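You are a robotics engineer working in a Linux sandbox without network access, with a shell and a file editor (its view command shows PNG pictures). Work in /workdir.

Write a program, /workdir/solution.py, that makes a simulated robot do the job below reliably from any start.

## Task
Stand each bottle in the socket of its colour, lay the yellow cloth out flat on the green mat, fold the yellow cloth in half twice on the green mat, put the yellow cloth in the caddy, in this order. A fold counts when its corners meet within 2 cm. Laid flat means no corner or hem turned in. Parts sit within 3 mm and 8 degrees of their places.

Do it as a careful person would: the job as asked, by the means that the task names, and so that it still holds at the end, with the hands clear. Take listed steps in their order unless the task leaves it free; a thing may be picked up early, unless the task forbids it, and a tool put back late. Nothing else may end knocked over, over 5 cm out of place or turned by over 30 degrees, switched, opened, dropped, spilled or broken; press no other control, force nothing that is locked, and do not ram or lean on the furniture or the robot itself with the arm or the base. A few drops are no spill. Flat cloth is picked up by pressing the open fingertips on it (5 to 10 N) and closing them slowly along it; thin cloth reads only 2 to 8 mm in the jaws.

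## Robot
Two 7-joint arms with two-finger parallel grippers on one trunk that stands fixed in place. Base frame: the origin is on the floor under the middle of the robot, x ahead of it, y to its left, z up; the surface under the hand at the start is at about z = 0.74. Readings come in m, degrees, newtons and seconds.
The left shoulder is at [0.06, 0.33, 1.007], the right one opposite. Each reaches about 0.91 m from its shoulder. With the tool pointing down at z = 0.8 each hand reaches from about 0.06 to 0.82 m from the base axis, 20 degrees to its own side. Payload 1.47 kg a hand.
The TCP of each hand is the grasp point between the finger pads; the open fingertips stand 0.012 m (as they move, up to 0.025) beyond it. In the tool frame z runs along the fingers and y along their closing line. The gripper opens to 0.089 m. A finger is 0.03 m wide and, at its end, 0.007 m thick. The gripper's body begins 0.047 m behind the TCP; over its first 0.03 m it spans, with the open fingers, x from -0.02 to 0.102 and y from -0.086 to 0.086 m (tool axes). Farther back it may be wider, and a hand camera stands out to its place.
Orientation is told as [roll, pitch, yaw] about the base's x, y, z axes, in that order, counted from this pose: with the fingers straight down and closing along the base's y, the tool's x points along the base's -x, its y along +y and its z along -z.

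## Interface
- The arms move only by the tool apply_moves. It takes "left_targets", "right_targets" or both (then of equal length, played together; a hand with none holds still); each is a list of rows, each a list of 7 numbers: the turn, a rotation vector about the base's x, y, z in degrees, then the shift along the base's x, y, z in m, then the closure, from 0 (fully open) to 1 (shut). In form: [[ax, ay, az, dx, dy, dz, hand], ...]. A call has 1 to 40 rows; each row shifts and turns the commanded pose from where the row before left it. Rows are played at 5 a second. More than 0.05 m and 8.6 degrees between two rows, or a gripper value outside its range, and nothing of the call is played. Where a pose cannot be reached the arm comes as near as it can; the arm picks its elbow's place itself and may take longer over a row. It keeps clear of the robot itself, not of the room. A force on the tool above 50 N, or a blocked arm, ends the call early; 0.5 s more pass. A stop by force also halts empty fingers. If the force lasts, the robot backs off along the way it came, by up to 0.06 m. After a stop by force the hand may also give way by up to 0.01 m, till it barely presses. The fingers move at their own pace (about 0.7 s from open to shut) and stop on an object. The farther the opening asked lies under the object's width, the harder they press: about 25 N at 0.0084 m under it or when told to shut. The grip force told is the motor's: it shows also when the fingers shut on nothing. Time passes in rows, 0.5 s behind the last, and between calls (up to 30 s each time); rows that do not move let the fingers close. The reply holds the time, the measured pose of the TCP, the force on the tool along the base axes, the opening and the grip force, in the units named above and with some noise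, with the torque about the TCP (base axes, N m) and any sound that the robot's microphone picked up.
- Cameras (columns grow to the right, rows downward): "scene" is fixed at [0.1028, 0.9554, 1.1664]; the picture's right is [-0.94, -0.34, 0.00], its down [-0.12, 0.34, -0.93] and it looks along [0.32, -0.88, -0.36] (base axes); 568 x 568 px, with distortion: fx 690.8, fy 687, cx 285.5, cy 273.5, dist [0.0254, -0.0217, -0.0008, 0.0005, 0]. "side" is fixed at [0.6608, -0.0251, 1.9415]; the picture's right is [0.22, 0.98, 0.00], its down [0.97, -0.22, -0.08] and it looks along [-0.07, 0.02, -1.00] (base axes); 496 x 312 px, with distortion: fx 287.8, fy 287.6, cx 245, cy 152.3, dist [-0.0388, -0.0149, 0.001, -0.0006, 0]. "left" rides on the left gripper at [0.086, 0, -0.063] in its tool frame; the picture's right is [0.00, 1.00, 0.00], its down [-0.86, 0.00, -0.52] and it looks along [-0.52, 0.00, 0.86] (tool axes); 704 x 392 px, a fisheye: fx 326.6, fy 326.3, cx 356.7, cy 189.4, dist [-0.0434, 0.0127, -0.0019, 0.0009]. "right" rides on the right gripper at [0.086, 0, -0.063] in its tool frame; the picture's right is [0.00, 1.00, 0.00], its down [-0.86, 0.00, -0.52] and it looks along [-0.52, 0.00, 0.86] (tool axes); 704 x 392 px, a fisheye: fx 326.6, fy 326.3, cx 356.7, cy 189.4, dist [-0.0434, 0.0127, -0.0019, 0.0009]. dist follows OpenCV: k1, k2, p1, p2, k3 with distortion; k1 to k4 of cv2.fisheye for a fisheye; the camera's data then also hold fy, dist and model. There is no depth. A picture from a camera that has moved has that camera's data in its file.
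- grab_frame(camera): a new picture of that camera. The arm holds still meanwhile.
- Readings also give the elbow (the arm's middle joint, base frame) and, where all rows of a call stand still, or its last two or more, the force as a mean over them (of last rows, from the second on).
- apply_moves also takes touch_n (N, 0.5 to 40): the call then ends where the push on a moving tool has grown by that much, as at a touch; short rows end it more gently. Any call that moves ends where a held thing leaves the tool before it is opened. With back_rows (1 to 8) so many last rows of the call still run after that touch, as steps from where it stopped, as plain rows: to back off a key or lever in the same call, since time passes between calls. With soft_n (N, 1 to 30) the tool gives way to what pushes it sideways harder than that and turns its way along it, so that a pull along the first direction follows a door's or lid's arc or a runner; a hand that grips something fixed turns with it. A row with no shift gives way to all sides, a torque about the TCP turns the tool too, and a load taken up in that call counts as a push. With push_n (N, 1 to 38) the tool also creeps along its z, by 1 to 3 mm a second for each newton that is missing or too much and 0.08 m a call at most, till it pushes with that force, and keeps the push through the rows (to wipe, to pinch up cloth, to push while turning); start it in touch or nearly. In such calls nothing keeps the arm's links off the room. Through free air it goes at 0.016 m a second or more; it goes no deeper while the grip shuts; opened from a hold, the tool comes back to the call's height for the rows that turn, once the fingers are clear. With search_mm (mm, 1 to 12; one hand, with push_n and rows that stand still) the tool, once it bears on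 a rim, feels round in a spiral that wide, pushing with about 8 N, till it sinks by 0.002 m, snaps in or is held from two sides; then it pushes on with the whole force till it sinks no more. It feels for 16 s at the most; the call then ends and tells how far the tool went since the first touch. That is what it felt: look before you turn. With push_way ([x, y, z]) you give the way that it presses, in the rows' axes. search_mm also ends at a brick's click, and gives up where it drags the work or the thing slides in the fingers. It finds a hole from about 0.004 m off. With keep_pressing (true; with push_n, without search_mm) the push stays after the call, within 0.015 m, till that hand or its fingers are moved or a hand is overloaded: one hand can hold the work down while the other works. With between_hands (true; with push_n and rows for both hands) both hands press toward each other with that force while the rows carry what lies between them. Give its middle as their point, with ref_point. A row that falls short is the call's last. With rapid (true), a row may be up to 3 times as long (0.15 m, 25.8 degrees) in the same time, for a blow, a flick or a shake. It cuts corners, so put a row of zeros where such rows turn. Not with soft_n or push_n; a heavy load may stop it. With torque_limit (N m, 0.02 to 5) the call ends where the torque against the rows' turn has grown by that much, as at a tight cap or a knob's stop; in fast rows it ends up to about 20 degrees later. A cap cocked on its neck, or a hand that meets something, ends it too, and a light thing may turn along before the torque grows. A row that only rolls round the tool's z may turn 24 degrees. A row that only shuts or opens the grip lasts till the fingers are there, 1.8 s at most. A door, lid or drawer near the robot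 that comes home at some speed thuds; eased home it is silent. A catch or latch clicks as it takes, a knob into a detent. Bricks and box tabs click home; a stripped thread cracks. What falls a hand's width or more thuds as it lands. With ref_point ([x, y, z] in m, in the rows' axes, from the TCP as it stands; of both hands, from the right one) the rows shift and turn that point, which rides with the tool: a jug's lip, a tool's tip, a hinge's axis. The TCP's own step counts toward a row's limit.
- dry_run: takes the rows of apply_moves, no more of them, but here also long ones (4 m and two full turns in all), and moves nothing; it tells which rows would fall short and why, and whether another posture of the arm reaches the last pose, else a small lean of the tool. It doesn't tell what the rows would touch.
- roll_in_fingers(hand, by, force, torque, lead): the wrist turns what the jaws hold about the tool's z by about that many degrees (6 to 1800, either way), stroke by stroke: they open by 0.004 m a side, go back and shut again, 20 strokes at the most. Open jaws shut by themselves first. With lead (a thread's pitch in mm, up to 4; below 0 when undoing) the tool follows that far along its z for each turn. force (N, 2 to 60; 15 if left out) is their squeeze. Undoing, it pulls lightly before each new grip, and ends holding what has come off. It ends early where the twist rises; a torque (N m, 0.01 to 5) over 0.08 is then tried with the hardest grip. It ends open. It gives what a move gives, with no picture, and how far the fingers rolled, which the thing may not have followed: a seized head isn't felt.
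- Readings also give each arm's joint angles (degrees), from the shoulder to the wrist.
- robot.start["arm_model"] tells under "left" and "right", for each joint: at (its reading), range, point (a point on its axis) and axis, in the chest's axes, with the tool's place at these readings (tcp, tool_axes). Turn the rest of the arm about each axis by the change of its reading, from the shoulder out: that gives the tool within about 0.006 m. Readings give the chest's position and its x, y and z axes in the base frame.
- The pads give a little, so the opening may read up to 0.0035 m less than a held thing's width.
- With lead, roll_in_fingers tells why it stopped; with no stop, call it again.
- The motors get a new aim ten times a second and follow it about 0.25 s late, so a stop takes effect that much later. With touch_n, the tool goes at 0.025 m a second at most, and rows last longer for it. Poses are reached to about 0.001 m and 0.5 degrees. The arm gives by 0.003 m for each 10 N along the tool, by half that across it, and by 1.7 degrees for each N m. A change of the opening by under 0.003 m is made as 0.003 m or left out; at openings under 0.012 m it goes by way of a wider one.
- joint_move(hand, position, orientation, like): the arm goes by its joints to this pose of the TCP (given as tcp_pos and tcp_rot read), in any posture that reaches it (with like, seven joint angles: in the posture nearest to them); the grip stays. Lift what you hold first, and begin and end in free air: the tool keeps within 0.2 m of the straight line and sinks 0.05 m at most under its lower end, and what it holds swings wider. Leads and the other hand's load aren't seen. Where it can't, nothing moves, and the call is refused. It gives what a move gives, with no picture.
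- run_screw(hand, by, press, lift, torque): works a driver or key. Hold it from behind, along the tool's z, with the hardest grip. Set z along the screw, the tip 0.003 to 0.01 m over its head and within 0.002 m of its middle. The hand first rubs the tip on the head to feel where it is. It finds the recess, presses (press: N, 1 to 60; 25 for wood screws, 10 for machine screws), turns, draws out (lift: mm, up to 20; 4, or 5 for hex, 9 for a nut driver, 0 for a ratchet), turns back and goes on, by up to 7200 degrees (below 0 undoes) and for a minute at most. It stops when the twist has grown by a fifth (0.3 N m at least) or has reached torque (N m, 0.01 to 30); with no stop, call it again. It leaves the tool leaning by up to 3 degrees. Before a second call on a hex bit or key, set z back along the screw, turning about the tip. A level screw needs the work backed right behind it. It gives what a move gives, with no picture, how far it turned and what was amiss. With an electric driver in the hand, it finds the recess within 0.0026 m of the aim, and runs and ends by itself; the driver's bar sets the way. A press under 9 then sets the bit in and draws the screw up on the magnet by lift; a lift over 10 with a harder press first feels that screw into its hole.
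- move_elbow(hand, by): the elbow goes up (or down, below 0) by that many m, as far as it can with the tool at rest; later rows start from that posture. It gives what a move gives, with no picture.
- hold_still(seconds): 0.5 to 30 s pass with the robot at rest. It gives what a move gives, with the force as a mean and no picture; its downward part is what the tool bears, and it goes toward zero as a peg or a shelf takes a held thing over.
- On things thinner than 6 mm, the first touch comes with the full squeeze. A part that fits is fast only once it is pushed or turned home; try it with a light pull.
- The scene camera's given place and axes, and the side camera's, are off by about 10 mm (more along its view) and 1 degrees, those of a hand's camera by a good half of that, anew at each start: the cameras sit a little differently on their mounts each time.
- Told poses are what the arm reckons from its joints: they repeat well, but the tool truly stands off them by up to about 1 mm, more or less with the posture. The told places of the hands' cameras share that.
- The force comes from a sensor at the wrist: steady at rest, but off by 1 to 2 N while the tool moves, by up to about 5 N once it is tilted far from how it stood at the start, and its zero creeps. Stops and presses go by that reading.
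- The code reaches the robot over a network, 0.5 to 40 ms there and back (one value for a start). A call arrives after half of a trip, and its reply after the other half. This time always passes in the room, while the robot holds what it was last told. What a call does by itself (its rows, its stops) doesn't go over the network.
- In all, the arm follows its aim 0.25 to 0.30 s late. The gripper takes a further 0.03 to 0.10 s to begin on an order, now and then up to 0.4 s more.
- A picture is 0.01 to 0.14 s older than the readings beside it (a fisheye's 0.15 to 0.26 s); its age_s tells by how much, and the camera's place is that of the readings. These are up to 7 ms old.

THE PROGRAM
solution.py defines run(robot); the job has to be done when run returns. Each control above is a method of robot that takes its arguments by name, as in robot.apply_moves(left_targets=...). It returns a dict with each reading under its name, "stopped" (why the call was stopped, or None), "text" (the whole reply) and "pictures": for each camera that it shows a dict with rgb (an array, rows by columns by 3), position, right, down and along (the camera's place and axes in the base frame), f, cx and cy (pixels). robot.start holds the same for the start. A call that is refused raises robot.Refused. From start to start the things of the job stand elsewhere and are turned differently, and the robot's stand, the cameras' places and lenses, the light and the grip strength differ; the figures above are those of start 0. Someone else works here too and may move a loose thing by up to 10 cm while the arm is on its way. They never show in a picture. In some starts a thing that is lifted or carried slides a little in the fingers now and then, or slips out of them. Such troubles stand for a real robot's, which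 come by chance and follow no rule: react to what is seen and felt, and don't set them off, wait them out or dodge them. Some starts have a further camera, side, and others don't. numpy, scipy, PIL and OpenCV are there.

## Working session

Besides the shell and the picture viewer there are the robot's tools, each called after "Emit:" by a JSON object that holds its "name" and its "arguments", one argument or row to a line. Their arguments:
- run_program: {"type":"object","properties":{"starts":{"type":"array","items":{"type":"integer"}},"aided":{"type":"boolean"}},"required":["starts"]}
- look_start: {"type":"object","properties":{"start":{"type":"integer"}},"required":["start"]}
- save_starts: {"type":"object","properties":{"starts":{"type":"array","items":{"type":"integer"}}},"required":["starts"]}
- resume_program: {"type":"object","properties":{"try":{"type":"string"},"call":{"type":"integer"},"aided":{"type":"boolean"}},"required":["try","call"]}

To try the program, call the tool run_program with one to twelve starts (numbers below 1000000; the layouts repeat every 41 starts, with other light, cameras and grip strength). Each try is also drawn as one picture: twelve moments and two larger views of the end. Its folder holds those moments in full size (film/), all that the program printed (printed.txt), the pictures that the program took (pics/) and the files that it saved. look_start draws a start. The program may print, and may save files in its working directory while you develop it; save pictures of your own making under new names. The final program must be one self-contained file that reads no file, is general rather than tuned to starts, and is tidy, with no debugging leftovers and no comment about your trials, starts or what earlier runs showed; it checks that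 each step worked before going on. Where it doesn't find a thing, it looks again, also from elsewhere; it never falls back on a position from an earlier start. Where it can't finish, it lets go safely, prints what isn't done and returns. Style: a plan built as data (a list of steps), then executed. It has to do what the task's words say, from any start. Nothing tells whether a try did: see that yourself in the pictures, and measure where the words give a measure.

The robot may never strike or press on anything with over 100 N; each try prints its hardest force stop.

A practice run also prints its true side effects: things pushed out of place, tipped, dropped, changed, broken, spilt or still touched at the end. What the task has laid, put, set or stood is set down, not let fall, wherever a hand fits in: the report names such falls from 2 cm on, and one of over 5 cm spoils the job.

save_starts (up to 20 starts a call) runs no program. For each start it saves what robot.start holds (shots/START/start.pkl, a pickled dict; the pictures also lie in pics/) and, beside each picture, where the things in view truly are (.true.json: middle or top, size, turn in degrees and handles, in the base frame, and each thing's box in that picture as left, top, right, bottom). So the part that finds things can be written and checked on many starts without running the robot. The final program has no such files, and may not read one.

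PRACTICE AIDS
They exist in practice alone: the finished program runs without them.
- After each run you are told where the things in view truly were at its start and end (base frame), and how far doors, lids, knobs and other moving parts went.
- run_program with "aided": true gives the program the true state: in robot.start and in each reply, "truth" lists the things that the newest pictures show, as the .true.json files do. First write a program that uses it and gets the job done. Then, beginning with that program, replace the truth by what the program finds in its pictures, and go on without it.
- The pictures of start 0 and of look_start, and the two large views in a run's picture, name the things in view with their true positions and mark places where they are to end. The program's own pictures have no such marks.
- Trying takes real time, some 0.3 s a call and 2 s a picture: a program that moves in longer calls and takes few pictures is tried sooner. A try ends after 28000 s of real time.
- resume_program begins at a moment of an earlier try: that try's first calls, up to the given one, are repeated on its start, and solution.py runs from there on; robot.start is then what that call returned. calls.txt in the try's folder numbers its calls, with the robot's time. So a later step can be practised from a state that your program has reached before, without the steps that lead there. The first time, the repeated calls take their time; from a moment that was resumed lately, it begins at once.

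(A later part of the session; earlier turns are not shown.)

Emit:
{"name": "run_program", "arguments": {
  "starts": [288,289,332,293,294,336,297,299,301,302,304,317],
  "aided": true
}}

```text
start 288: the program ran to its end; ended at 635 s after 371 calls; force stops 0; side effects: none; picture: runs/163_start288/film.png
truly, at the start (base frame, m): bike wash bottle middle [0.368, -0.117, 0.803], turned -110.0 degrees; wet lube bottle middle [0.36, -0.039, 0.799], turned -97.0 degrees; chain cleaner bottle middle [0.37, 0.035, 0.798], turned -84.0 degrees; dry lube bottle middle [0.472, 0.037, 0.799], turned -70.0 degrees; frame polish bottle middle [0.465, -0.035, 0.794], turned -70.0 degrees; tyre sealant bottle middle [0.474, -0.115, 0.801], turned -70.0 degrees; yellow cloth middle [0.503, 0.299, 0.76], its own corners [[0.525, 0.154, 0.741], [0.514, 0.3, 0.741], [0.388, 0.401, 0.741], [0.598, 0.312, 0.741]], 30% lying open; green mat top [0.56, 0.125, 0.74], turned -90.0 degrees; caddy top [0.425, -0.041, 0.744], turned -90.0 degrees; care caddy middle [0.46, -0.075, 0.755], turned -90.0 degrees; folded red jersey middle [0.455, -0.375, 0.771], turned -89.0 degrees; folded red jersey middle [0.465, -0.37, 0.75], turned -91.0 degrees; red junior jersey middle [0.773, 0.35, 0.772], its own corners (two of the hem, then the upper outer ends) [[0.694, 0.345, 0.741], [0.766, 0.354, 0.741], [0.822, 0.251, 0.741], [0.718, 0.426, 0.741]], the middle of its top edge [0.857, 0.327, 0.745], 21% lying open
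truly, at the end (base frame, m): bike wash bottle middle [0.57, 0.044, 0.803], turned -109.0 degrees; wet lube bottle middle [0.57, -0.032, 0.799], turned -97.0 degrees; chain cleaner bottle middle [0.569, -0.11, 0.798], turned -84.0 degrees; dry lube bottle middle [0.57, -0.195, 0.799], turned -70.0 degrees; frame polish bottle middle [0.475, -0.195, 0.794], turned -70.0 degrees; tyre sealant bottle middle [0.375, -0.194, 0.801], turned -70.0 degrees; yellow cloth middle [0.409, -0.042, 0.748], its own corners [[0.346, 0.044, 0.745], [0.348, 0.033, 0.759], [0.348, 0.039, 0.761], [0.344, 0.039, 0.749]], 26% lying open; green mat top [0.56, 0.125, 0.74], turned -90.0 degrees; caddy top [0.425, -0.041, 0.744], turned -90.0 degrees; folded red jersey middle [0.455, -0.375, 0.771], turned -89.0 degrees; care caddy middle [0.46, -0.075, 0.755], turned -90.0 degrees; folded red jersey middle [0.465, -0.37, 0.75], turned -91.0 degrees
# real 1017

start 289: the program ran to its end; ended at 1005 s after 531 calls; force stops 0; side effects: none; picture: runs/163_start289/film.png
truly, at the start (base frame, m): bike wash bottle middle [0.368, -0.117, 0.803], turned -110.0 degrees; wet lube bottle middle [0.36, -0.039, 0.799], turned -97.0 degrees; chain cleaner bottle middle [0.37, 0.035, 0.798], turned -84.0 degrees; dry lube bottle middle [0.472, 0.037, 0.799], turned -70.0 degrees; frame polish bottle middle [0.465, -0.035, 0.794], turned -70.0 degrees; tyre sealant bottle middle [0.474, -0.115, 0.801], turned -70.0 degrees; yellow cloth middle [0.505, 0.372, 0.762], its own corners [[0.549, 0.255, 0.742], [0.553, 0.376, 0.746], [0.393, 0.468, 0.741], [0.58, 0.37, 0.749]], 27% lying open; green mat top [0.56, 0.125, 0.74], turned -90.0 degrees; caddy top [0.425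, -0.041, 0.744], turned -90.0 degrees; care caddy middle [0.46, -0.075, 0.755], turned -90.0 degrees; folded red jersey middle [0.455, -0.375, 0.771], turned -89.0 degrees; folded red jersey middle [0.465, -0.37, 0.75], turned -91.0 degrees
truly, at the end (base frame, m): bike wash bottle middle [0.581, 0.035, 0.803], turned -109.0 degrees; wet lube bottle middle [0.581, -0.041, 0.799], turned -97.0 degrees; chain cleaner bottle middle [0.58, -0.119, 0.798], turned -84.0 degrees; dry lube bottle middle [0.58, -0.203, 0.799], turned -70.0 degrees; frame polish bottle middle [0.486, -0.203, 0.794], turned -69.0 degrees; tyre sealant bottle middle [0.386, -0.204, 0.801], turned -69.0 degrees; yellow cloth middle [0.466, 0.317, 0.742], its own corners [[0.623, 0.162, 0.748], [0.61, 0.464, 0.747], [0.309, 0.469, 0.75], [0.316, 0.163, 0.741]], 99% lying open; green mat top [0.56, 0.125, 0.74], turned -90.0 degrees; caddy top [0.436, -0.05, 0.744], turned -90.0 degrees; new bearing middle [0.588, 0.613, 0.762], turned -90.0 degrees; care caddy middle [0.471, -0.084, 0.755], turned -90.0 degrees; scrap tin middle [0.675, 0.575, 0.754], turned -90.0 degrees
Not done: put the caddy back in its place
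# real 1840

start 332: the program ran to its end; ended at 623 s after 364 calls; force stops 0; side effects: none; picture: runs/163_start332/film.png
truly, at the start (base frame, m): bike wash bottle middle [0.368, -0.117, 0.803], turned -110.0 degrees; wet lube bottle middle [0.36, -0.039, 0.799], turned -97.0 degrees; chain cleaner bottle middle [0.37, 0.035, 0.798], turned -84.0 degrees; dry lube bottle middle [0.472, 0.037, 0.799], turned -70.0 degrees; frame polish bottle middle [0.465, -0.035, 0.794], turned -70.0 degrees; tyre sealant bottle middle [0.474, -0.115, 0.801], turned -70.0 degrees; yellow cloth middle [0.498, 0.275, 0.758], its own corners [[0.536, 0.159, 0.741], [0.479, 0.263, 0.741], [0.367, 0.349, 0.741], [0.602, 0.299, 0.741]], 32% lying open; green mat top [0.56, 0.125, 0.74], turned -90.0 degrees; caddy top [0.425, -0.041, 0.744], turned -90.0 degrees; folded red jersey middle [0.455, -0.375, 0.771], turned -89.0 degrees; folded red jersey middle [0.465, -0.371, 0.75], turned -91.0 degrees; care caddy middle [0.46, -0.075, 0.755], turned -90.0 degrees
truly, at the end (base frame, m): bike wash bottle middle [0.57, 0.043, 0.803], turned -110.0 degrees; wet lube bottle middle [0.57, -0.032, 0.799], turned -97.0 degrees; chain cleaner bottle middle [0.569, -0.111, 0.798], turned -84.0 degrees; dry lube bottle middle [0.569, -0.195, 0.799], turned -70.0 degrees; frame polish bottle middle [0.474, -0.195, 0.794], turned -70.0 degrees; tyre sealant bottle middle [0.374, -0.194, 0.801], turned -70.0 degrees; yellow cloth middle [0.41, -0.044, 0.748], its own corners [[0.346, 0.04, 0.752], [0.348, 0.039, 0.75], [0.347, 0.04, 0.748], [0.344, 0.027, 0.752]], 26% lying open; green mat top [0.56, 0.125, 0.74], turned -90.0 degrees; caddy top [0.425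, -0.041, 0.744], turned -90.0 degrees; folded red jersey middle [0.455, -0.375, 0.771], turned -89.0 degrees; care caddy middle [0.46, -0.075, 0.755], turned -90.0 degrees; folded red jersey middle [0.465, -0.371, 0.75], turned -91.0 degrees
# real 1049

start 293: the program ran to its end; ended at 752 s after 436 calls; force stops 0; side effects: none; picture: runs/163_start293/film.png
truly, at the start (base frame, m): bike wash bottle middle [0.368, -0.117, 0.803], turned -110.0 degrees; wet lube bottle middle [0.36, -0.039, 0.799], turned -97.0 degrees; chain cleaner bottle middle [0.37, 0.035, 0.798], turned -84.0 degrees; dry lube bottle middle [0.472, 0.037, 0.799], turned -70.0 degrees; frame polish bottle middle [0.465, -0.035, 0.794], turned -70.0 degrees; tyre sealant bottle middle [0.474, -0.115, 0.801], turned -70.0 degrees; yellow cloth middle [0.532, 0.331, 0.758], its own corners [[0.533, 0.181, 0.741], [0.571, 0.325, 0.743], [0.43, 0.447, 0.741], [0.622, 0.321, 0.741]], 31% lying open; green mat top [0.56, 0.125, 0.74], turned -90.0 degrees; caddy top [0.425, -0.041, 0.744], turned -90.0 degrees; folded red jersey middle [0.455, -0.375, 0.771], turned -89.0 degrees; folded red jersey middle [0.465, -0.371, 0.75], turned -91.0 degrees; care caddy middle [0.46, -0.075, 0.755], turned -90.0 degrees
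truly, at the end (base frame, m): bike wash bottle middle [0.569, 0.043, 0.803], turned -110.0 degrees; wet lube bottle middle [0.57, -0.032, 0.799], turned -97.0 degrees; chain cleaner bottle middle [0.569, -0.111, 0.798], turned -84.0 degrees; dry lube bottle middle [0.569, -0.195, 0.799], turned -70.0 degrees; frame polish bottle middle [0.475, -0.195, 0.794], turned -70.0 degrees; tyre sealant bottle middle [0.374, -0.194, 0.801], turned -70.0 degrees; yellow cloth middle [0.414, -0.047, 0.752], its own corners [[0.343, 0.044, 0.748], [0.341, 0.026, 0.747], [0.332, 0.019, 0.751], [0.355, 0.031, 0.745]], 26% lying open; green mat top [0.56, 0.125, 0.74], turned -90.0 degrees; caddy top [0.425, -0.041, 0.744], turned -90.0 degrees; folded red jersey middle [0.455, -0.375, 0.771], turned -89.0 degrees; care caddy middle [0.46, -0.075, 0.755], turned -90.0 degrees; folded red jersey middle [0.465, -0.371, 0.75], turned -91.0 degrees
# real 1221

start 294: the program ran to its end; ended at 831 s after 450 calls; force stops 0; side effects: none; picture: runs/163_start294/film.png
truly, at the start (base frame, m): bike wash bottle middle [0.368, -0.117, 0.803], turned -110.0 degrees; wet lube bottle middle [0.36, -0.039, 0.799], turned -97.0 degrees; chain cleaner bottle middle [0.37, 0.035, 0.798], turned -84.0 degrees; dry lube bottle middle [0.472, 0.037, 0.799], turned -70.0 degrees; frame polish bottle middle [0.465, -0.035, 0.794], turned -70.0 degrees; tyre sealant bottle middle [0.474, -0.115, 0.801], turned -70.0 degrees; yellow cloth middle [0.501, 0.369, 0.76], its own corners [[0.541, 0.246, 0.744], [0.507, 0.369, 0.741], [0.39, 0.493, 0.741], [0.585, 0.36, 0.741]], 29% lying open; green mat top [0.56, 0.125, 0.74], turned -90.0 degrees; caddy top [0.425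, -0.041, 0.744], turned -90.0 degrees; folded red jersey middle [0.455, -0.375, 0.771], turned -89.0 degrees; folded red jersey middle [0.465, -0.37, 0.75], turned -91.0 degrees; care caddy middle [0.46, -0.075, 0.755], turned -90.0 degrees
truly, at the end (base frame, m): bike wash bottle middle [0.57, 0.042, 0.803], turned -110.0 degrees; wet lube bottle middle [0.569, -0.033, 0.799], turned -104.0 degrees; chain cleaner bottle middle [0.569, -0.111, 0.798], turned -84.0 degrees; dry lube bottle middle [0.569, -0.195, 0.799], turned -70.0 degrees; frame polish bottle middle [0.474, -0.196, 0.794], turned -70.0 degrees; tyre sealant bottle middle [0.374, -0.195, 0.801], turned -69.0 degrees; yellow cloth middle [0.412, -0.041, 0.748], its own corners [[0.351, 0.036, 0.754], [0.349, 0.039, 0.754], [0.342, 0.044, 0.746], [0.344, 0.039, 0.745]], 27% lying open; green mat top [0.56, 0.125, 0.74], turned -90.0 degrees; caddy top [0.425, -0.041, 0.744], turned -90.0 degrees; folded red jersey middle [0.455, -0.375, 0.771], turned -89.0 degrees; care caddy middle [0.46, -0.075, 0.755], turned -90.0 degrees; folded red jersey middle [0.465, -0.37, 0.75], turned -91.0 degrees
# real 1472

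start 336: the program ran to its end; ended at 1026 s after 532 calls; force stops 0; side effects: none; picture: runs/163_start336/film.png
truly, at the start (base frame, m): bike wash bottle middle [0.695, 0.085, 0.803], turned 70.0 degrees; wet lube bottle middle [0.703, 0.007, 0.799], turned 82.0 degrees; chain cleaner bottle middle [0.692, -0.067, 0.798], turned 95.0 degrees; dry lube bottle middle [0.59, -0.068, 0.799], turned 109.0 degrees; frame polish bottle middle [0.598, 0.004, 0.794], turned 109.0 degrees; tyre sealant bottle middle [0.589, 0.084, 0.801], turned 109.0 degrees; yellow cloth middle [0.545, 0.326, 0.759], its own corners [[0.574, 0.204, 0.741], [0.572, 0.33, 0.741], [0.437, 0.42, 0.741], [0.65, 0.355, 0.741]], 31% lying open; green mat top [0.61, 0.125, 0.74], turned -90.0 degrees; caddy top [0.638, 0.01, 0.744], turned 89.0 degrees; folded red jersey middle [0.505, -0.374, 0.771], turned -89.0 degrees; folded red jersey middle [0.515, -0.37, 0.75], turned -91.0 degrees; care caddy middle [0.603, 0.044, 0.755], turned 89.0 degrees
truly, at the end (base frame, m): bike wash bottle middle [0.49, -0.179, 0.803], turned 72.0 degrees; wet lube bottle middle [0.492, -0.103, 0.799], turned 83.0 degrees; chain cleaner bottle middle [0.49, -0.025, 0.798], turned 95.0 degrees; dry lube bottle middle [0.491, 0.059, 0.799], turned 110.0 degrees; frame polish bottle middle [0.585, 0.059, 0.794], turned 110.0 degrees; tyre sealant bottle middle [0.686, 0.06, 0.801], turned 110.0 degrees; yellow cloth middle [0.438, 0.43, 0.741], its own corners [[0.317, 0.555, 0.741], [0.321, 0.555, 0.749], [0.606, 0.436, 0.756], [0.602, 0.438, 0.751]], 49% lying open; green mat top [0.61, 0.125, 0.74], turned -90.0 degrees; caddy top [0.636, -0.095, 0.744], turned 90.0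 degrees; new bearing middle [0.638, 0.613, 0.762], turned -90.0 degrees
Not done: put the caddy back in its place
# real 1740

start 297: the program ran to its end; ended at 871 s after 481 calls; force stops 0; side effects: none; picture: runs/163_start297/film.png
truly, at the start (base frame, m): bike wash bottle middle [0.399, -0.006, 0.803], turned -112.0 degrees; wet lube bottle middle [0.395, 0.072, 0.799], turned -100.0 degrees; chain cleaner bottle middle [0.408, 0.145, 0.798], turned -87.0 degrees; dry lube bottle middle [0.51, 0.142, 0.799], turned -73.0 degrees; frame polish bottle middle [0.5, 0.071, 0.794], turned -73.0 degrees; tyre sealant bottle middle [0.505, -0.009, 0.801], turned -73.0 degrees; yellow cloth middle [0.495, 0.326, 0.759], its own corners [[0.518, 0.193, 0.741], [0.522, 0.33, 0.741], [0.385, 0.42, 0.741], [0.606, 0.359, 0.741]], 32% lying open; green mat top [0.56, 0.125, 0.74], turned -90.0 degrees; caddy top [0.46, 0.067, 0.744], turned -93.0 degrees; folded red jersey middle [0.455, -0.375, 0.771], turned -89.0 degrees; folded red jersey middle [0.465, -0.37, 0.75], turned -91.0 degrees; care caddy middle [0.493, 0.031, 0.755], turned -93.0 degrees
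truly, at the end (base frame, m): bike wash bottle middle [0.604, 0.134, 0.803], turned -113.0 degrees; wet lube bottle middle [0.599, 0.058, 0.799], turned -100.0 degrees; chain cleaner bottle middle [0.596, -0.02, 0.798], turned -91.0 degrees; dry lube bottle middle [0.59, -0.104, 0.799], turned -68.0 degrees; frame polish bottle middle [0.496, -0.1, 0.794], turned -73.0 degrees; tyre sealant bottle middle [0.396, -0.093, 0.801], turned -73.0 degrees; yellow cloth middle [0.448, 0.056, 0.748], its own corners [[0.383, 0.14, 0.749], [0.4, 0.129, 0.748], [0.375, 0.13, 0.762], [0.392, 0.143, 0.745]], 27% lying open; green mat top [0.56, 0.125, 0.74], turned -90.0 degrees; caddy top [0.454, 0.058, 0.744], turned -93.0 degrees; folded red jersey middle [0.455, -0.375, 0.771], turned -89.0 degrees; care caddy middle [0.487, 0.022, 0.755], turned -93.0 degrees; folded red jersey middle [0.465, -0.37, 0.75], turned -91.0 degrees
# real 1312

start 299: the program ran to its end; ended at 1001 s after 582 calls; force stops 0; side effects: none; picture: runs/163_start299/film.png
truly, at the start (base frame, m): bike wash bottle middle [0.487, -0.087, 0.803], turned -17.0 degrees; wet lube bottle middle [0.409, -0.099, 0.799], turned -4.0 degrees; chain cleaner bottle middle [0.335, -0.092, 0.798], turned 9.0 degrees; dry lube bottle middle [0.328, 0.009, 0.799], turned 23.0 degrees; frame polish bottle middle [0.4, 0.006, 0.794], turned 23.0 degrees; tyre sealant bottle middle [0.479, 0.019, 0.801], turned 23.0 degrees; yellow cloth middle [0.495, 0.326, 0.759], its own corners [[0.512, 0.181, 0.741], [0.522, 0.33, 0.741], [0.385, 0.42, 0.741], [0.606, 0.359, 0.741]], 32% lying open; green mat top [0.56, 0.125, 0.74], turned -90.0 degrees; caddy top [0.408, -0.034, 0.744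], turned 3.0 degrees; folded red jersey middle [0.455, -0.375, 0.771], turned -89.0 degrees; folded red jersey middle [0.465, -0.37, 0.75], turned -91.0 degrees; care caddy middle [0.44, 0.003, 0.755], turned 3.0 degrees
truly, at the end (base frame, m): bike wash bottle middle [0.313, 0.045, 0.803], turned -17.0 degrees; wet lube bottle middle [0.389, 0.05, 0.799], turned -4.0 degrees; chain cleaner bottle middle [0.467, 0.055, 0.798], turned 1.0 degrees; dry lube bottle middle [0.551, 0.06, 0.799], turned 24.0 degrees; frame polish bottle middle [0.556, -0.035, 0.794], turned 23.0 degrees; tyre sealant bottle middle [0.564, -0.136, 0.801], turned 23.0 degrees; yellow cloth middle [0.504, 0.268, 0.741], its own corners [[0.652, 0.43, 0.741], [0.341, 0.423, 0.741], [0.353, 0.109, 0.741], [0.655, 0.128, 0.758]], 99% lying open; green mat top [0.56, 0.125, 0.74], turned -90.0 degrees; caddy top [0.406, -0.094, 0.744], turned 3.0 degrees; care caddy middle [0.438, -0.057, 0.755], turned 3.0 degrees; new bearing middle [0.588, 0.613, 0.762], turned -90.0 degrees; scrap tin middle [0.675, 0.575, 0.754], turned -90.0 degrees; red junior jersey middle [0.773, 0.35, 0.772], its own corners (two of the hem, then the upper outer ends) [[0.694, 0.345, 0.741], [0.766, 0.354, 0.741], [0.822, 0.251, 0.741], [0.718, 0.426, 0.741]], the middle of its top edge [0.857, 0.327, 0.745], 21% lying open
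Not done: put the caddy back in its place
# real 1639

start 301: the program ran to its end; ended at 1026 s after 563 calls; force stops 0; side effects: none; picture: runs/163_start301/film.png
truly, at the start (base frame, m): bike wash bottle middle [0.368, -0.117, 0.803], turned -110.0 degrees; wet lube bottle middle [0.36, -0.039, 0.799], turned -97.0 degrees; chain cleaner bottle middle [0.37, 0.035, 0.798], turned -84.0 degrees; dry lube bottle middle [0.472, 0.037, 0.799], turned -70.0 degrees; frame polish bottle middle [0.465, -0.035, 0.794], turned -70.0 degrees; tyre sealant bottle middle [0.474, -0.115, 0.801], turned -70.0 degrees; yellow cloth middle [0.529, 0.298, 0.761], its own corners [[0.558, 0.168, 0.741], [0.533, 0.295, 0.741], [0.419, 0.411, 0.741], [0.618, 0.308, 0.741]], 29% lying open; green mat top [0.56, 0.125, 0.74], turned -90.0 degrees; caddy top [0.425, -0.041, 0.744], turned -90.0 degrees; care caddy middle [0.46, -0.075, 0.755], turned -90.0 degrees; folded red jersey middle [0.455, -0.375, 0.771], turned -89.0 degrees; folded red jersey middle [0.465, -0.37, 0.75], turned -91.0 degrees
truly, at the end (base frame, m): bike wash bottle middle [0.57, 0.044, 0.803], turned -109.0 degrees; wet lube bottle middle [0.57, -0.032, 0.799], turned -97.0 degrees; chain cleaner bottle middle [0.57, -0.11, 0.798], turned -84.0 degrees; dry lube bottle middle [0.57, -0.195, 0.799], turned -87.0 degrees; frame polish bottle middle [0.476, -0.194, 0.794], turned -70.0 degrees; tyre sealant bottle middle [0.375, -0.195, 0.801], turned -70.0 degrees; yellow cloth middle [0.476, 0.317, 0.741], its own corners [[0.638, 0.169, 0.742], [0.328, 0.154, 0.747], [0.313, 0.465, 0.741], [0.628, 0.48, 0.742]], 100% lying open; green mat top [0.56, 0.125, 0.74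], turned -90.0 degrees; caddy top [0.425, -0.041, 0.744], turned -90.0 degrees; new bearing middle [0.588, 0.613, 0.762], turned -90.0 degrees; care caddy middle [0.46, -0.075, 0.755], turned -90.0 degrees; scrap tin middle [0.675, 0.575, 0.754], turned -90.0 degrees
Not done: put the caddy back in its place
# real 1739

start 302: the program ran to its end; ended at 907 s after 499 calls; force stops 0; side effects: none; picture: runs/163_start302/film.png
truly, at the start (base frame, m): bike wash bottle middle [0.368, -0.117, 0.803], turned -110.0 degrees; wet lube bottle middle [0.36, -0.039, 0.799], turned -97.0 degrees; chain cleaner bottle middle [0.37, 0.035, 0.798], turned -84.0 degrees; dry lube bottle middle [0.472, 0.037, 0.799], turned -70.0 degrees; frame polish bottle middle [0.465, -0.035, 0.794], turned -70.0 degrees; tyre sealant bottle middle [0.474, -0.115, 0.801], turned -70.0 degrees; yellow cloth middle [0.482, 0.352, 0.758], its own corners [[0.503, 0.206, 0.741], [0.5, 0.352, 0.741], [0.369, 0.461, 0.741], [0.58, 0.381, 0.741]], 30% lying open; green mat top [0.56, 0.125, 0.74], turned -90.0 degrees; caddy top [0.425, -0.041, 0.744], turned -90.0 degrees; folded red jersey middle [0.455, -0.375, 0.771], turned -89.0 degrees; folded red jersey middle [0.465, -0.37, 0.75], turned -91.0 degrees; care caddy middle [0.46, -0.075, 0.755], turned -90.0 degrees
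truly, at the end (base frame, m): bike wash bottle middle [0.569, 0.043, 0.803], turned -109.0 degrees; wet lube bottle middle [0.57, -0.032, 0.799], turned -97.0 degrees; chain cleaner bottle middle [0.569, -0.111, 0.798], turned -84.0 degrees; dry lube bottle middle [0.569, -0.195, 0.799], turned -70.0 degrees; frame polish bottle middle [0.474, -0.195, 0.794], turned -70.0 degrees; tyre sealant bottle middle [0.374, -0.195, 0.801], turned -70.0 degrees; yellow cloth middle [0.414, -0.042, 0.751], its own corners [[0.344, 0.028, 0.756], [0.355, 0.007, 0.765], [0.371, 0.036, 0.745], [0.357, 0.024, 0.745]], 25% lying open; green mat top [0.56, 0.125, 0.74], turned -90.0 degrees; caddy top [0.425, -0.041, 0.744], turned -90.0 degrees; folded red jersey middle [0.455, -0.375, 0.771], turned -89.0 degrees; care caddy middle [0.46, -0.075, 0.755], turned -90.0 degrees; folded red jersey middle [0.465, -0.37, 0.75], turned -91.0 degrees
# real 1524

start 304: the program ran to its end; ended at 922 s after 520 calls; force stops 0; side effects: none; picture: runs/163_start304/film.png
truly, at the start (base frame, m): bike wash bottle middle [0.519, -0.042, 0.803], turned 71.0 degrees; wet lube bottle middle [0.528, -0.12, 0.799], turned 84.0 degrees; chain cleaner bottle middle [0.52, -0.194, 0.798], turned 97.0 degrees; dry lube bottle middle [0.418, -0.197, 0.799], turned 111.0 degrees; frame polish bottle middle [0.424, -0.125, 0.794], turned 111.0 degrees; tyre sealant bottle middle [0.413, -0.045, 0.801], turned 111.0 degrees; yellow cloth middle [0.495, 0.326, 0.759], its own corners [[0.512, 0.18, 0.741], [0.523, 0.329, 0.741], [0.385, 0.42, 0.741], [0.606, 0.359, 0.741]], 32% lying open; green mat top [0.56, 0.125, 0.74], turned -90.0 degrees; caddy top [0.463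, -0.119, 0.744], turned 91.0 degrees; folded red jersey middle [0.455, -0.375, 0.771], turned -89.0 degrees; folded red jersey middle [0.465, -0.371, 0.75], turned -91.0 degrees; care caddy middle [0.428, -0.085, 0.755], turned 91.0 degrees
truly, at the end (base frame, m): bike wash bottle middle [0.32, -0.205, 0.803], turned 71.0 degrees; wet lube bottle middle [0.319, -0.128, 0.799], turned 84.0 degrees; chain cleaner bottle middle [0.318, -0.051, 0.798], turned 97.0 degrees; dry lube bottle middle [0.317, 0.033, 0.799], turned 111.0 degrees; frame polish bottle middle [0.412, 0.034, 0.794], turned 111.0 degrees; tyre sealant bottle middle [0.511, 0.036, 0.801], turned 109.0 degrees; yellow cloth middle [0.464, -0.109, 0.748], its own corners [[0.534, -0.033, 0.745], [0.532, -0.027, 0.749], [0.544, -0.037, 0.752], [0.533, -0.031, 0.753]], 26% lying open; green mat top [0.56, 0.125, 0.74], turned -90.0 degrees; caddy top [0.464, -0.118, 0.744], turned 91.0 degrees; folded red jersey middle [0.455, -0.375, 0.771], turned -89.0 degrees; care caddy middle [0.428, -0.085, 0.755], turned 91.0 degrees; folded red jersey middle [0.465, -0.371, 0.75], turned -91.0 degrees
# real 1447

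start 317: the program ran to its end; ended at 621 s after 344 calls; force stops 0; side effects: none; picture: runs/163_start317/film.png
truly, at the start (base frame, m): bike wash bottle middle [0.318, -0.117, 0.803], turned -110.0 degrees; wet lube bottle middle [0.31, -0.039, 0.799], turned -97.0 degrees; chain cleaner bottle middle [0.32, 0.035, 0.798], turned -84.0 degrees; dry lube bottle middle [0.422, 0.037, 0.799], turned -70.0 degrees; frame polish bottle middle [0.415, -0.035, 0.794], turned -70.0 degrees; tyre sealant bottle middle [0.424, -0.115, 0.801], turned -70.0 degrees; yellow cloth middle [0.439, 0.303, 0.76], its own corners [[0.471, 0.171, 0.741], [0.439, 0.299, 0.741], [0.338, 0.405, 0.741], [0.525, 0.337, 0.741]], 26% lying open; green mat top [0.51, 0.125, 0.74], turned -90.0 degrees; caddy top [0.375, -0.041, 0.744], turned -90.0 degrees; care caddy middle [0.41, -0.075, 0.755], turned -90.0 degrees; folded red jersey middle [0.405, -0.375, 0.771], turned -89.0 degrees; folded red jersey middle [0.415, -0.37, 0.75], turned -91.0 degrees
truly, at the end (base frame, m): bike wash bottle middle [0.519, 0.043, 0.803], turned -110.0 degrees; wet lube bottle middle [0.52, -0.032, 0.799], turned -97.0 degrees; chain cleaner bottle middle [0.52, -0.111, 0.798], turned -84.0 degrees; dry lube bottle middle [0.52, -0.194, 0.799], turned -70.0 degrees; frame polish bottle middle [0.425, -0.196, 0.794], turned -70.0 degrees; tyre sealant bottle middle [0.325, -0.195, 0.801], turned -69.0 degrees; yellow cloth middle [0.359, -0.045, 0.748], its own corners [[0.296, 0.041, 0.748], [0.297, 0.042, 0.746], [0.303, 0.041, 0.745], [0.293, 0.028, 0.75]], 26% lying open; green mat top [0.51, 0.125, 0.74], turned -90.0 degrees; caddy top [0.375, -0.041, 0.744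], turned -90.0 degrees; folded red jersey middle [0.405, -0.375, 0.771], turned -89.0 degrees; care caddy middle [0.41, -0.075, 0.755], turned -90.0 degrees; folded red jersey middle [0.415, -0.37, 0.75], turned -91.0 degrees
# real 1023
```

```bash
cd /workdir/dev; python3 sm.py 163 | sed 's/ p[0-9.]*//g'
```

```text
288 B sp99 dr ir sq 
  F1@34[159 161 316 319 f5 d6 10] P[r7 d5 11] P[r3 d5 11] F2@40[157-158 f4 c1 D20] dge[D27] g4.4 STOW@46[149-166 f10 c0 D18] t634 real 1017
289 B sp35 sp82 !(flatten the fingers missed the cloth t384) sp85 spF dr ir 
  F1@38[159 159 316 317 f5 d11 16] P[r5 d10 15] F2@42[157-161 f4 c474 D25] ir dge[D31] g3.7 STOW@50[121-217 f28 c998 D117] 
  UNF t800 !(shake_out the fingers missed the cloth t813) !(unfold the fingers missed the cloth t813) !(flatten the fingers missed the cloth t813) sh27 !(flatten the fingers missed the cloth t842) sp27 sp29 sp51 spF dr NOTDONE t1004 real 1840
293 B !(flatten the fingers missed the cloth t280) sp34 sp49 sp98 dr 
  F1@34[159 160 314 317 f11 d7 22] P[r3 d7 20] F2@38[155-175 f11 c513 D36] ir mat[D21] dge[D26] dge[D25] g3.6 STOW@50[141-176 f13 c24 D27] t752 real 1221
294 !(stand_bottle the green bottle slid in the fingers ) B sp54 sp83 sp88 sp82 spF dr ir sq sq 
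  F1@46[160 160 313 317 f8 d5 11] P[r2 d4 10] F2@50[158-159 f5 c21 D18] dge[D21] g4.3 STOW@56[152-167 f6 c0 D14] t831 real 1472
297 !(stand_bottle the white bottle slid in the fingers ) B room sp52 sp99 dr ir sq sq sq 
  F1@46[156 157 314 320 f6 d12 26] P[r1 d12 25] !(fold_second stopped in row 4 (left hand): the arm ) F2@50[157-333 f21 c D/12 26] F2@52[158-161 f4 c40 D31] dge[D37] g5.6 STOW@58[156-173 f5 c13 D28] BACK@62[164-172 f7 c11 D29] t870 real 1312
299 !(stand_bottle the orange bottle slid in the fingers) B room spF ir sq sq 
  F1@40[157 159 314 319 f5 d2 6] P[r8 d3 6] P[r4 d2 5] F2@46[158-160 f4 c0 D14] dge[D31] g4.8 !(stow an arm fell short of its way t688) STOW@52[79-175 f21 c D27] 
  UNF t710 sh32 sp79 sp79 spF dr ir ir sq NOTDONE t1001 real 1639
301 !(stand_bottle the white bottle slid in the fingers ) B !(flatten the fingers missed the cloth t325) sp33 sp48 spF dr ir sq 
  F1@40[157 160 315 317 f4 d5 7] P[r8 d5 8] P[r3 d4 7] F2@46[157-160 f8 c0 D14] dge[D36] g3.6 STOW@52[127-200 f18 c470 D105] 
  UNF t780 !(shake_out the cloth slipped from the fingers t798) !(unfold the cloth slipped from the fingers t798) !(flatten the cloth slipped from the fingers t798) sh27 sp52 sp53 spF dr ir NOTDONE t1025 real 1739
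302 B sp56 !(flatten the fingers missed the cloth t335) sp56 spF dr !(iron the hands can't get at the cloth t425) !(flatten the hands can't get at the cloth t425) ir !(iron the hands can't get at the cloth t437) !(flatten the hands can't get at the cloth t437) ir spF dr ir ir dr 
  F1@48[160 160 316 317 f5 d4 30] P[r3 d4 30] F2@52[159-164 f7 c888 D50] ir dge[D43] g5.9 STOW@60[154-165 f7 c143 D39] t906 real 1524
304 B sp52 sp99 dr ir sq ir 
  F1@38[160 160 313 315 f8 d6 8] P[r2 d3 9] !(fold_second stopped in row 3 (left hand): the arm ) F2@42[156-328 f13 c D/3 9] !(fold_second stopped in row 4 (left hand): the arm ) F2@44[155-331 f15 c D/3 9] P[r0 d3 9] F2@48[160-161 f10 c62 D15] ir dge[D23] dge[D25] g4.3 STOW@58[159-166 f12 c0 D16] t922 real 1447
317 B spF dr sq 
  F1@32[157 160 315 319 f5 d2 5] P[r10 d3 3] P[r2 d3 3] F2@38[156-160 f4 c0 D12] dge[D17] g4.3 STOW@44[146-167 f6 c0 D17] t621 real 1023
332 B spF dr sq 
  F1@32[158 159 317 318 f6 d2 5] P[r6 d1 5] P[r3 d2 5] F2@38[158-160 f5 c0 D12] dge[D15] dge[D13] g4.3 STOW@46[148-165 f7 c0 D14] t623 real 1049
336 B room sp54 sp88 spF dr ir 
  F1@40[157 159 315 316 f7 d2 3] P[r7 d2 3] P[r2 d2 3] F2@46[156-161 f7 c0 D21] dge[D34] g4.8 STOW@52[122-168 f14 c17 D27] 
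  UNF t738 sh28 sp42 sp99 dr ir 
  F1@64[157 159 312 321 f9 d8 9] P[r2 d7 9] NOTDONE t1025 real 1740
```

```bash
cd /workdir/runs; for s in 288 289 293 294 297 299 301 302 304 317 332 336; do echo "== $s"; grep "^# look" 163_start$s/log.txt | grep -B1 -A0 " fold_first " | cut -c8-140; grep "^# look" 163_start$s/log.txt | grep "fold_second\|slide_to_edge\| stow" | cut -c8-150; done
```

```text
== 288
32 pull_square A1.04 box 314 314 315 316 f10 s5 cu58,137 |1.00 z 3 1 1 3 d 309 312 436 448 t381
34 fold_first A0.54 box 159 161 316 319 f5 s2 lay-90 |0.52 z 1 1 1 6 d 6 10 xy 6 9 t419
40 fold_second A0.26 box 157 158 158 158 f4 s4 c1 |0.27 z 1 18 19 4 D20 4,5 -3,-2 1,-3 -2,-1 t528
42 slide_to_edge A0.26 box 151 157 160 160 f5 s7 |0.27 z -24 2 1 -13 D27 4,4 -2,-3 -5,2 3,-2 t563
46 stow A0.27 box 149 161 162 166 f10 s9 c0 |0.26 z 5 19 21 9 D18 -2,5 3,-5 1,1 -2,-1 t634
== 289
36 iron A1.05 box 314 315 316 317 f8 s4 cu250,59 |1.00 z 7 17 1 15 d 307 309 432 445 t492
38 fold_first A0.53 box 159 159 316 317 f5 s9 lay90 |0.53 z 10 1 1 15 d 11 16 xy 6 7 t546
42 fold_second A0.27 box 157 158 160 161 f4 s2 c474 |0.27 z 8 1 16 9 D25 10,0 6,4 -13,0 -3,-5 t636
46 slide_to_edge A0.26 box 147 159 162 162 f14 s11 |0.26 z -16 -30 -14 -17 D31 -6,7 16,3 -7,-9 -3,-2 t724
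50 stow A0.26 box 121 160 175 217 f28 s29 c998 |0.26 z 6 5 14 5 D117 -22,27 70,-47 -26,7 -22,13 t800
== 293
32 draw A1.01 box 301 308 316 318 f12 s2 cu99,276 |0.97 z 4 10 9 1 d 299 302 423 435 t433
34 fold_first A0.53 box 159 160 314 317 f11 s13 lay-90 |0.50 z 4 13 1 1 d 7 22 xy 6 18 t475
38 fold_second A0.28 box 155 159 161 175 f11 s7 c513 |0.28 z 2 7 27 1 D36 11,8 -10,-12 -9,-6 8,11 t549
44 slide_to_edge A0.26 box 153 156 162 163 f12 s13 |0.27 z -12 -5 -1 -18 D26 -3,8 9,-2 -7,-12 1,6 t651
46 slide_to_edge A0.27 box 156 157 160 161 f9 s9 |0.26 z -6 -1 5 -12 D25 -3,8 10,-3 -7,-11 0,6 t675
50 stow A0.27 box 141 157 173 176 f13 s10 c24 |0.26 z 8 7 11 5 D27 -4,13 0,-4 -7,-14 11,5 t752
== 294
44 pull_square A1.03 box 310 312 314 315 f3 s8 cu129,20 |0.99 z 3 7 1 3 d 308 311 437 447 t605
46 fold_first A0.53 box 160 160 313 317 f8 s0 lay-90 |0.51 z 3 13 2 1 d 5 11 xy 4 5 t645
50 fold_second A0.27 box 158 158 159 159 f5 s4 c21 |0.27 z 13 11 2 1 D18 -4,-6 -1,-3 4,6 1,4 t724
52 slide_to_edge A0.26 box 149 159 160 161 f7 s11 |0.27 z 6 2 -13 -15 D21 3,-1 1,-1 -4,2 0,0 t760
56 stow A0.27 box 152 161 162 167 f6 s5 c0 |0.27 z 14 14 6 5 D14 5,-2 3,0 -6,3 -2,-1 t831
== 297
44 pull_square A1.05 box 313 316 316 317 f11 s6 cu93,210 |1.00 z 12 13 11 1 d 301 301 432 440 t576
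46 fold_first A0.52 box 156 157 314 320 f6 s7 lay-90 |0.51 z 12 15 3 2 d 12 26 xy 7 23 t611
50 fold_second A0.49 box 157 174 260 333 f21 s63 |0.50 z 12 12 1 2 d 12 26 xy 7 23 t677
52 fold_second A0.27 box 158 159 160 161 f4 s1 c40 |0.27 z 10 4 18 1 D31 1,10 -2,-21 -4,5 5,7 t730
54 slide_to_edge A0.26 box 153 160 160 160 f12 s6 |0.26 z -22 0 7 -25 D37 -4,0 14,2 -11,-9 1,6 t766
58 stow A0.28 box 156 164 164 173 f5 s4 c13 |0.27 z 9 8 22 5 D28 -5,3 13,-2 -10,-9 1,8 t845
== 299
38 pull_square A1.04 box 313 314 314 315 f6 s4 cu359,77 |1.00 z 1 3 2 19 d 309 312 435 449 t429
40 fold_first A0.53 box 157 159 314 319 f5 s1 lay90 |0.51 z 2 5 1 1 d 2 6 xy 2 4 t472
46 fold_second A0.27 box 158 158 159 160 f4 s3 c0 |0.27 z 2 4 12 1 D14 1,4 0,-5 0,-3 -2,4 t585
48 slide_to_edge A0.26 box 149 157 158 164 f6 s8 |0.26 z -18 -6 2 -26 D31 -4,0 0,2 -4,1 9,-3 t622
52 stow A0.17 box 79 139 146 175 f21 s7 |0.18 z 10 12 15 1 D27 2,15 6,-4 3,-12 -11,1 t710
== 301
38 pull_square A1.04 box 309 312 316 319 f5 s4 cu243,140 |1.00 z 5 7 11 1 d 306 311 441 441 t511
40 fold_first A0.53 box 157 160 315 317 f4 s1 lay90 |0.50 z 1 8 13 5 d 5 7 xy 2 5 t555
46 fold_second A0.26 box 157 158 159 160 f8 s3 c0 |0.27 z 17 9 13 11 D14 2,-4 -4,5 0,3 2,-4 t667
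48 slide_to_edge A0.26 box 149 155 156 162 f6 s10 |0.27 z 8 -25 -6 -1 D36 -3,2 11,-1 -7,-3 -1,2 t706
52 stow A0.25 box 127 136 173 200 f18 s6 c470 |0.25 z 17 5 13 12 D105 -19,18 60,-50 -23,13 -19,19 t780
== 302
46 draw A1.05 box 314 316 317 318 f9 s1 cu118,106 |1.00 z 1 19 1 1 d 300 300 423 448 t612
48 fold_first A0.53 box 160 160 316 317 f5 s2 lay-90 |0.50 z 10 1 3 3 d 4 30 xy 4 28 t648
52 fold_second A0.27 box 159 159 161 164 f7 s1 c888 oh6 |0.27 z 16 17 2 3 D50 3,1 -25,-20 12,7 11,11 t732
56 slide_to_edge A0.25 box 145 157 158 159 f12 s9 oh6 |0.26 z -7 5 -27 -28 D43 -8,1 3,-18 2,10 3,7 t822
60 stow A0.27 box 154 161 162 165 f7 s7 c143 oh6 |0.25 z 16 25 5 5 D39 -13,0 4,-16 10,16 0,0 t906
== 304
36 iron A1.04 box 313 316 316 316 f4 s3 cu151,281 |0.98 z 1 12 4 1 d 316 316 447 449 t499
38 fold_first A0.53 box 160 160 313 315 f8 s1 lay-90 |0.50 z 4 12 6 1 d 6 8 xy 2 4 t535
42 fold_second A0.48 box 156 176 253 328 f13 s64 |0.50 z 4 13 1 0 d 3 9 xy 2 3 t620
44 fold_second A0.48 box 155 178 252 331 f15 s68 oh6 |0.50 z 4 13 2 0 d 3 9 xy 2 2 t664
48 fold_second A0.27 box 160 160 160 161 f10 s9 c62 oh6 |0.27 z 2 7 7 11 D15 -2,3 -3,6 7,-6 -2,-3 t739
52 slide_to_edge A0.25 box 141 158 159 164 f11 s7 oh6 |0.26 z -30 -23 -11 -12 D23 8,0 -3,-6 -2,8 -3,-1 t827
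54 slide_to_edge A0.26 box 145 157 160 162 f7 s5 oh6 |0.26 z -27 -18 -6 -5 D25 8,0 -3,-6 -1,8 -3,-1 t850
58 stow A0.28 box 159 161 162 166 f12 s22 c0 oh6 |0.26 z 5 9 12 13 D16 -1,-1 -5,4 9,-2 -3,0 t922
== 317
30 pull_square A1.03 box 310 313 314 317 f6 s5 cu225,113 |0.99 z 2 1 1 1 d 305 308 437 440 t358
32 fold_first A0.53 box 157 160 315 319 f5 s2 lay90 |0.52 z 6 5 4 1 d 2 5 xy 2 2 t393
38 fold_second A0.27 box 156 159 159 160 f4 s6 c0 |0.27 z 4 3 1 7 D12 4,0 2,-1 2,1 -8,0 t502
40 slide_to_edge A0.26 box 149 156 163 163 f12 s6 |0.26 z -7 -8 -16 -3 D17 -2,3 0,2 2,3 0,-8 t539
44 stow A0.27 box 146 160 165 167 f6 s6 c0 |0.26 z 8 6 5 10 D17 -2,2 -1,4 5,5 -1,-11 t621
== 332
30 pull_square A1.03 box 310 314 316 318 f10 s3 cu234,93 |0.99 z 1 5 1 1 d 304 307 433 440 t333
32 fold_first A0.53 box 158 159 317 318 f6 s5 lay90 |0.51 z 2 10 9 1 d 2 5 xy 1 5 t372
38 fold_second A0.27 box 158 158 159 160 f5 s1 c0 |0.27 z 12 9 8 12 D12 5,0 1,0 2,0 -7,0 t489
40 slide_to_edge A0.25 box 135 157 161 163 f8 s17 |0.26 z -17 -19 -24 -16 D15 -4,3 1,1 3,4 0,-8 t524
42 slide_to_edge A0.26 box 155 157 158 159 f7 s3 |0.27 z -5 -7 -10 -4 D13 -3,4 1,1 1,2 2,-8 t547
46 stow A0.27 box 148 159 164 165 f7 s3 c0 |0.26 z 12 10 8 12 D14 -1,3 1,3 0,4 1,-10 t623
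== 336
38 iron A1.04 box 313 315 315 317 f6 s2 cu157,54 |1.00 z 6 1 1 12 d 309 309 438 442 t485
40 fold_first A0.53 box 157 159 315 316 f7 s3 lay90 |0.49 z 1 2 4 2 d 2 3 xy 1 3 t525

62 iron A1.03 box 311 312 314 316 f6 s0 cu94,134 |0.99 z 8 3 12 7 d 304 305 431 439 t947
64 fold_first A0.53 box 157 159 312 321 f9 s2 lay-90 |0.52 z 1 8 15 10 d 8 9 xy 5 7 t992
46 fold_second A0.27 box 156 158 160 161 f7 s3 c0 |0.27 z 20 14 3 2 D21 -6,-4 3,-4 1,3 2,5 t632
48 slide_to_edge A0.26 box 146 157 159 163 f7 s13 |0.26 z 2 1 -16 -28 D34 -3,-4 -5,2 -2,1 11,2 t664
52 stow A0.23 box 122 156 156 168 f14 s12 c17 |0.23 z 35 38 32 11 D27 -1,-9 4,0 -5,7 2,2 t738
```

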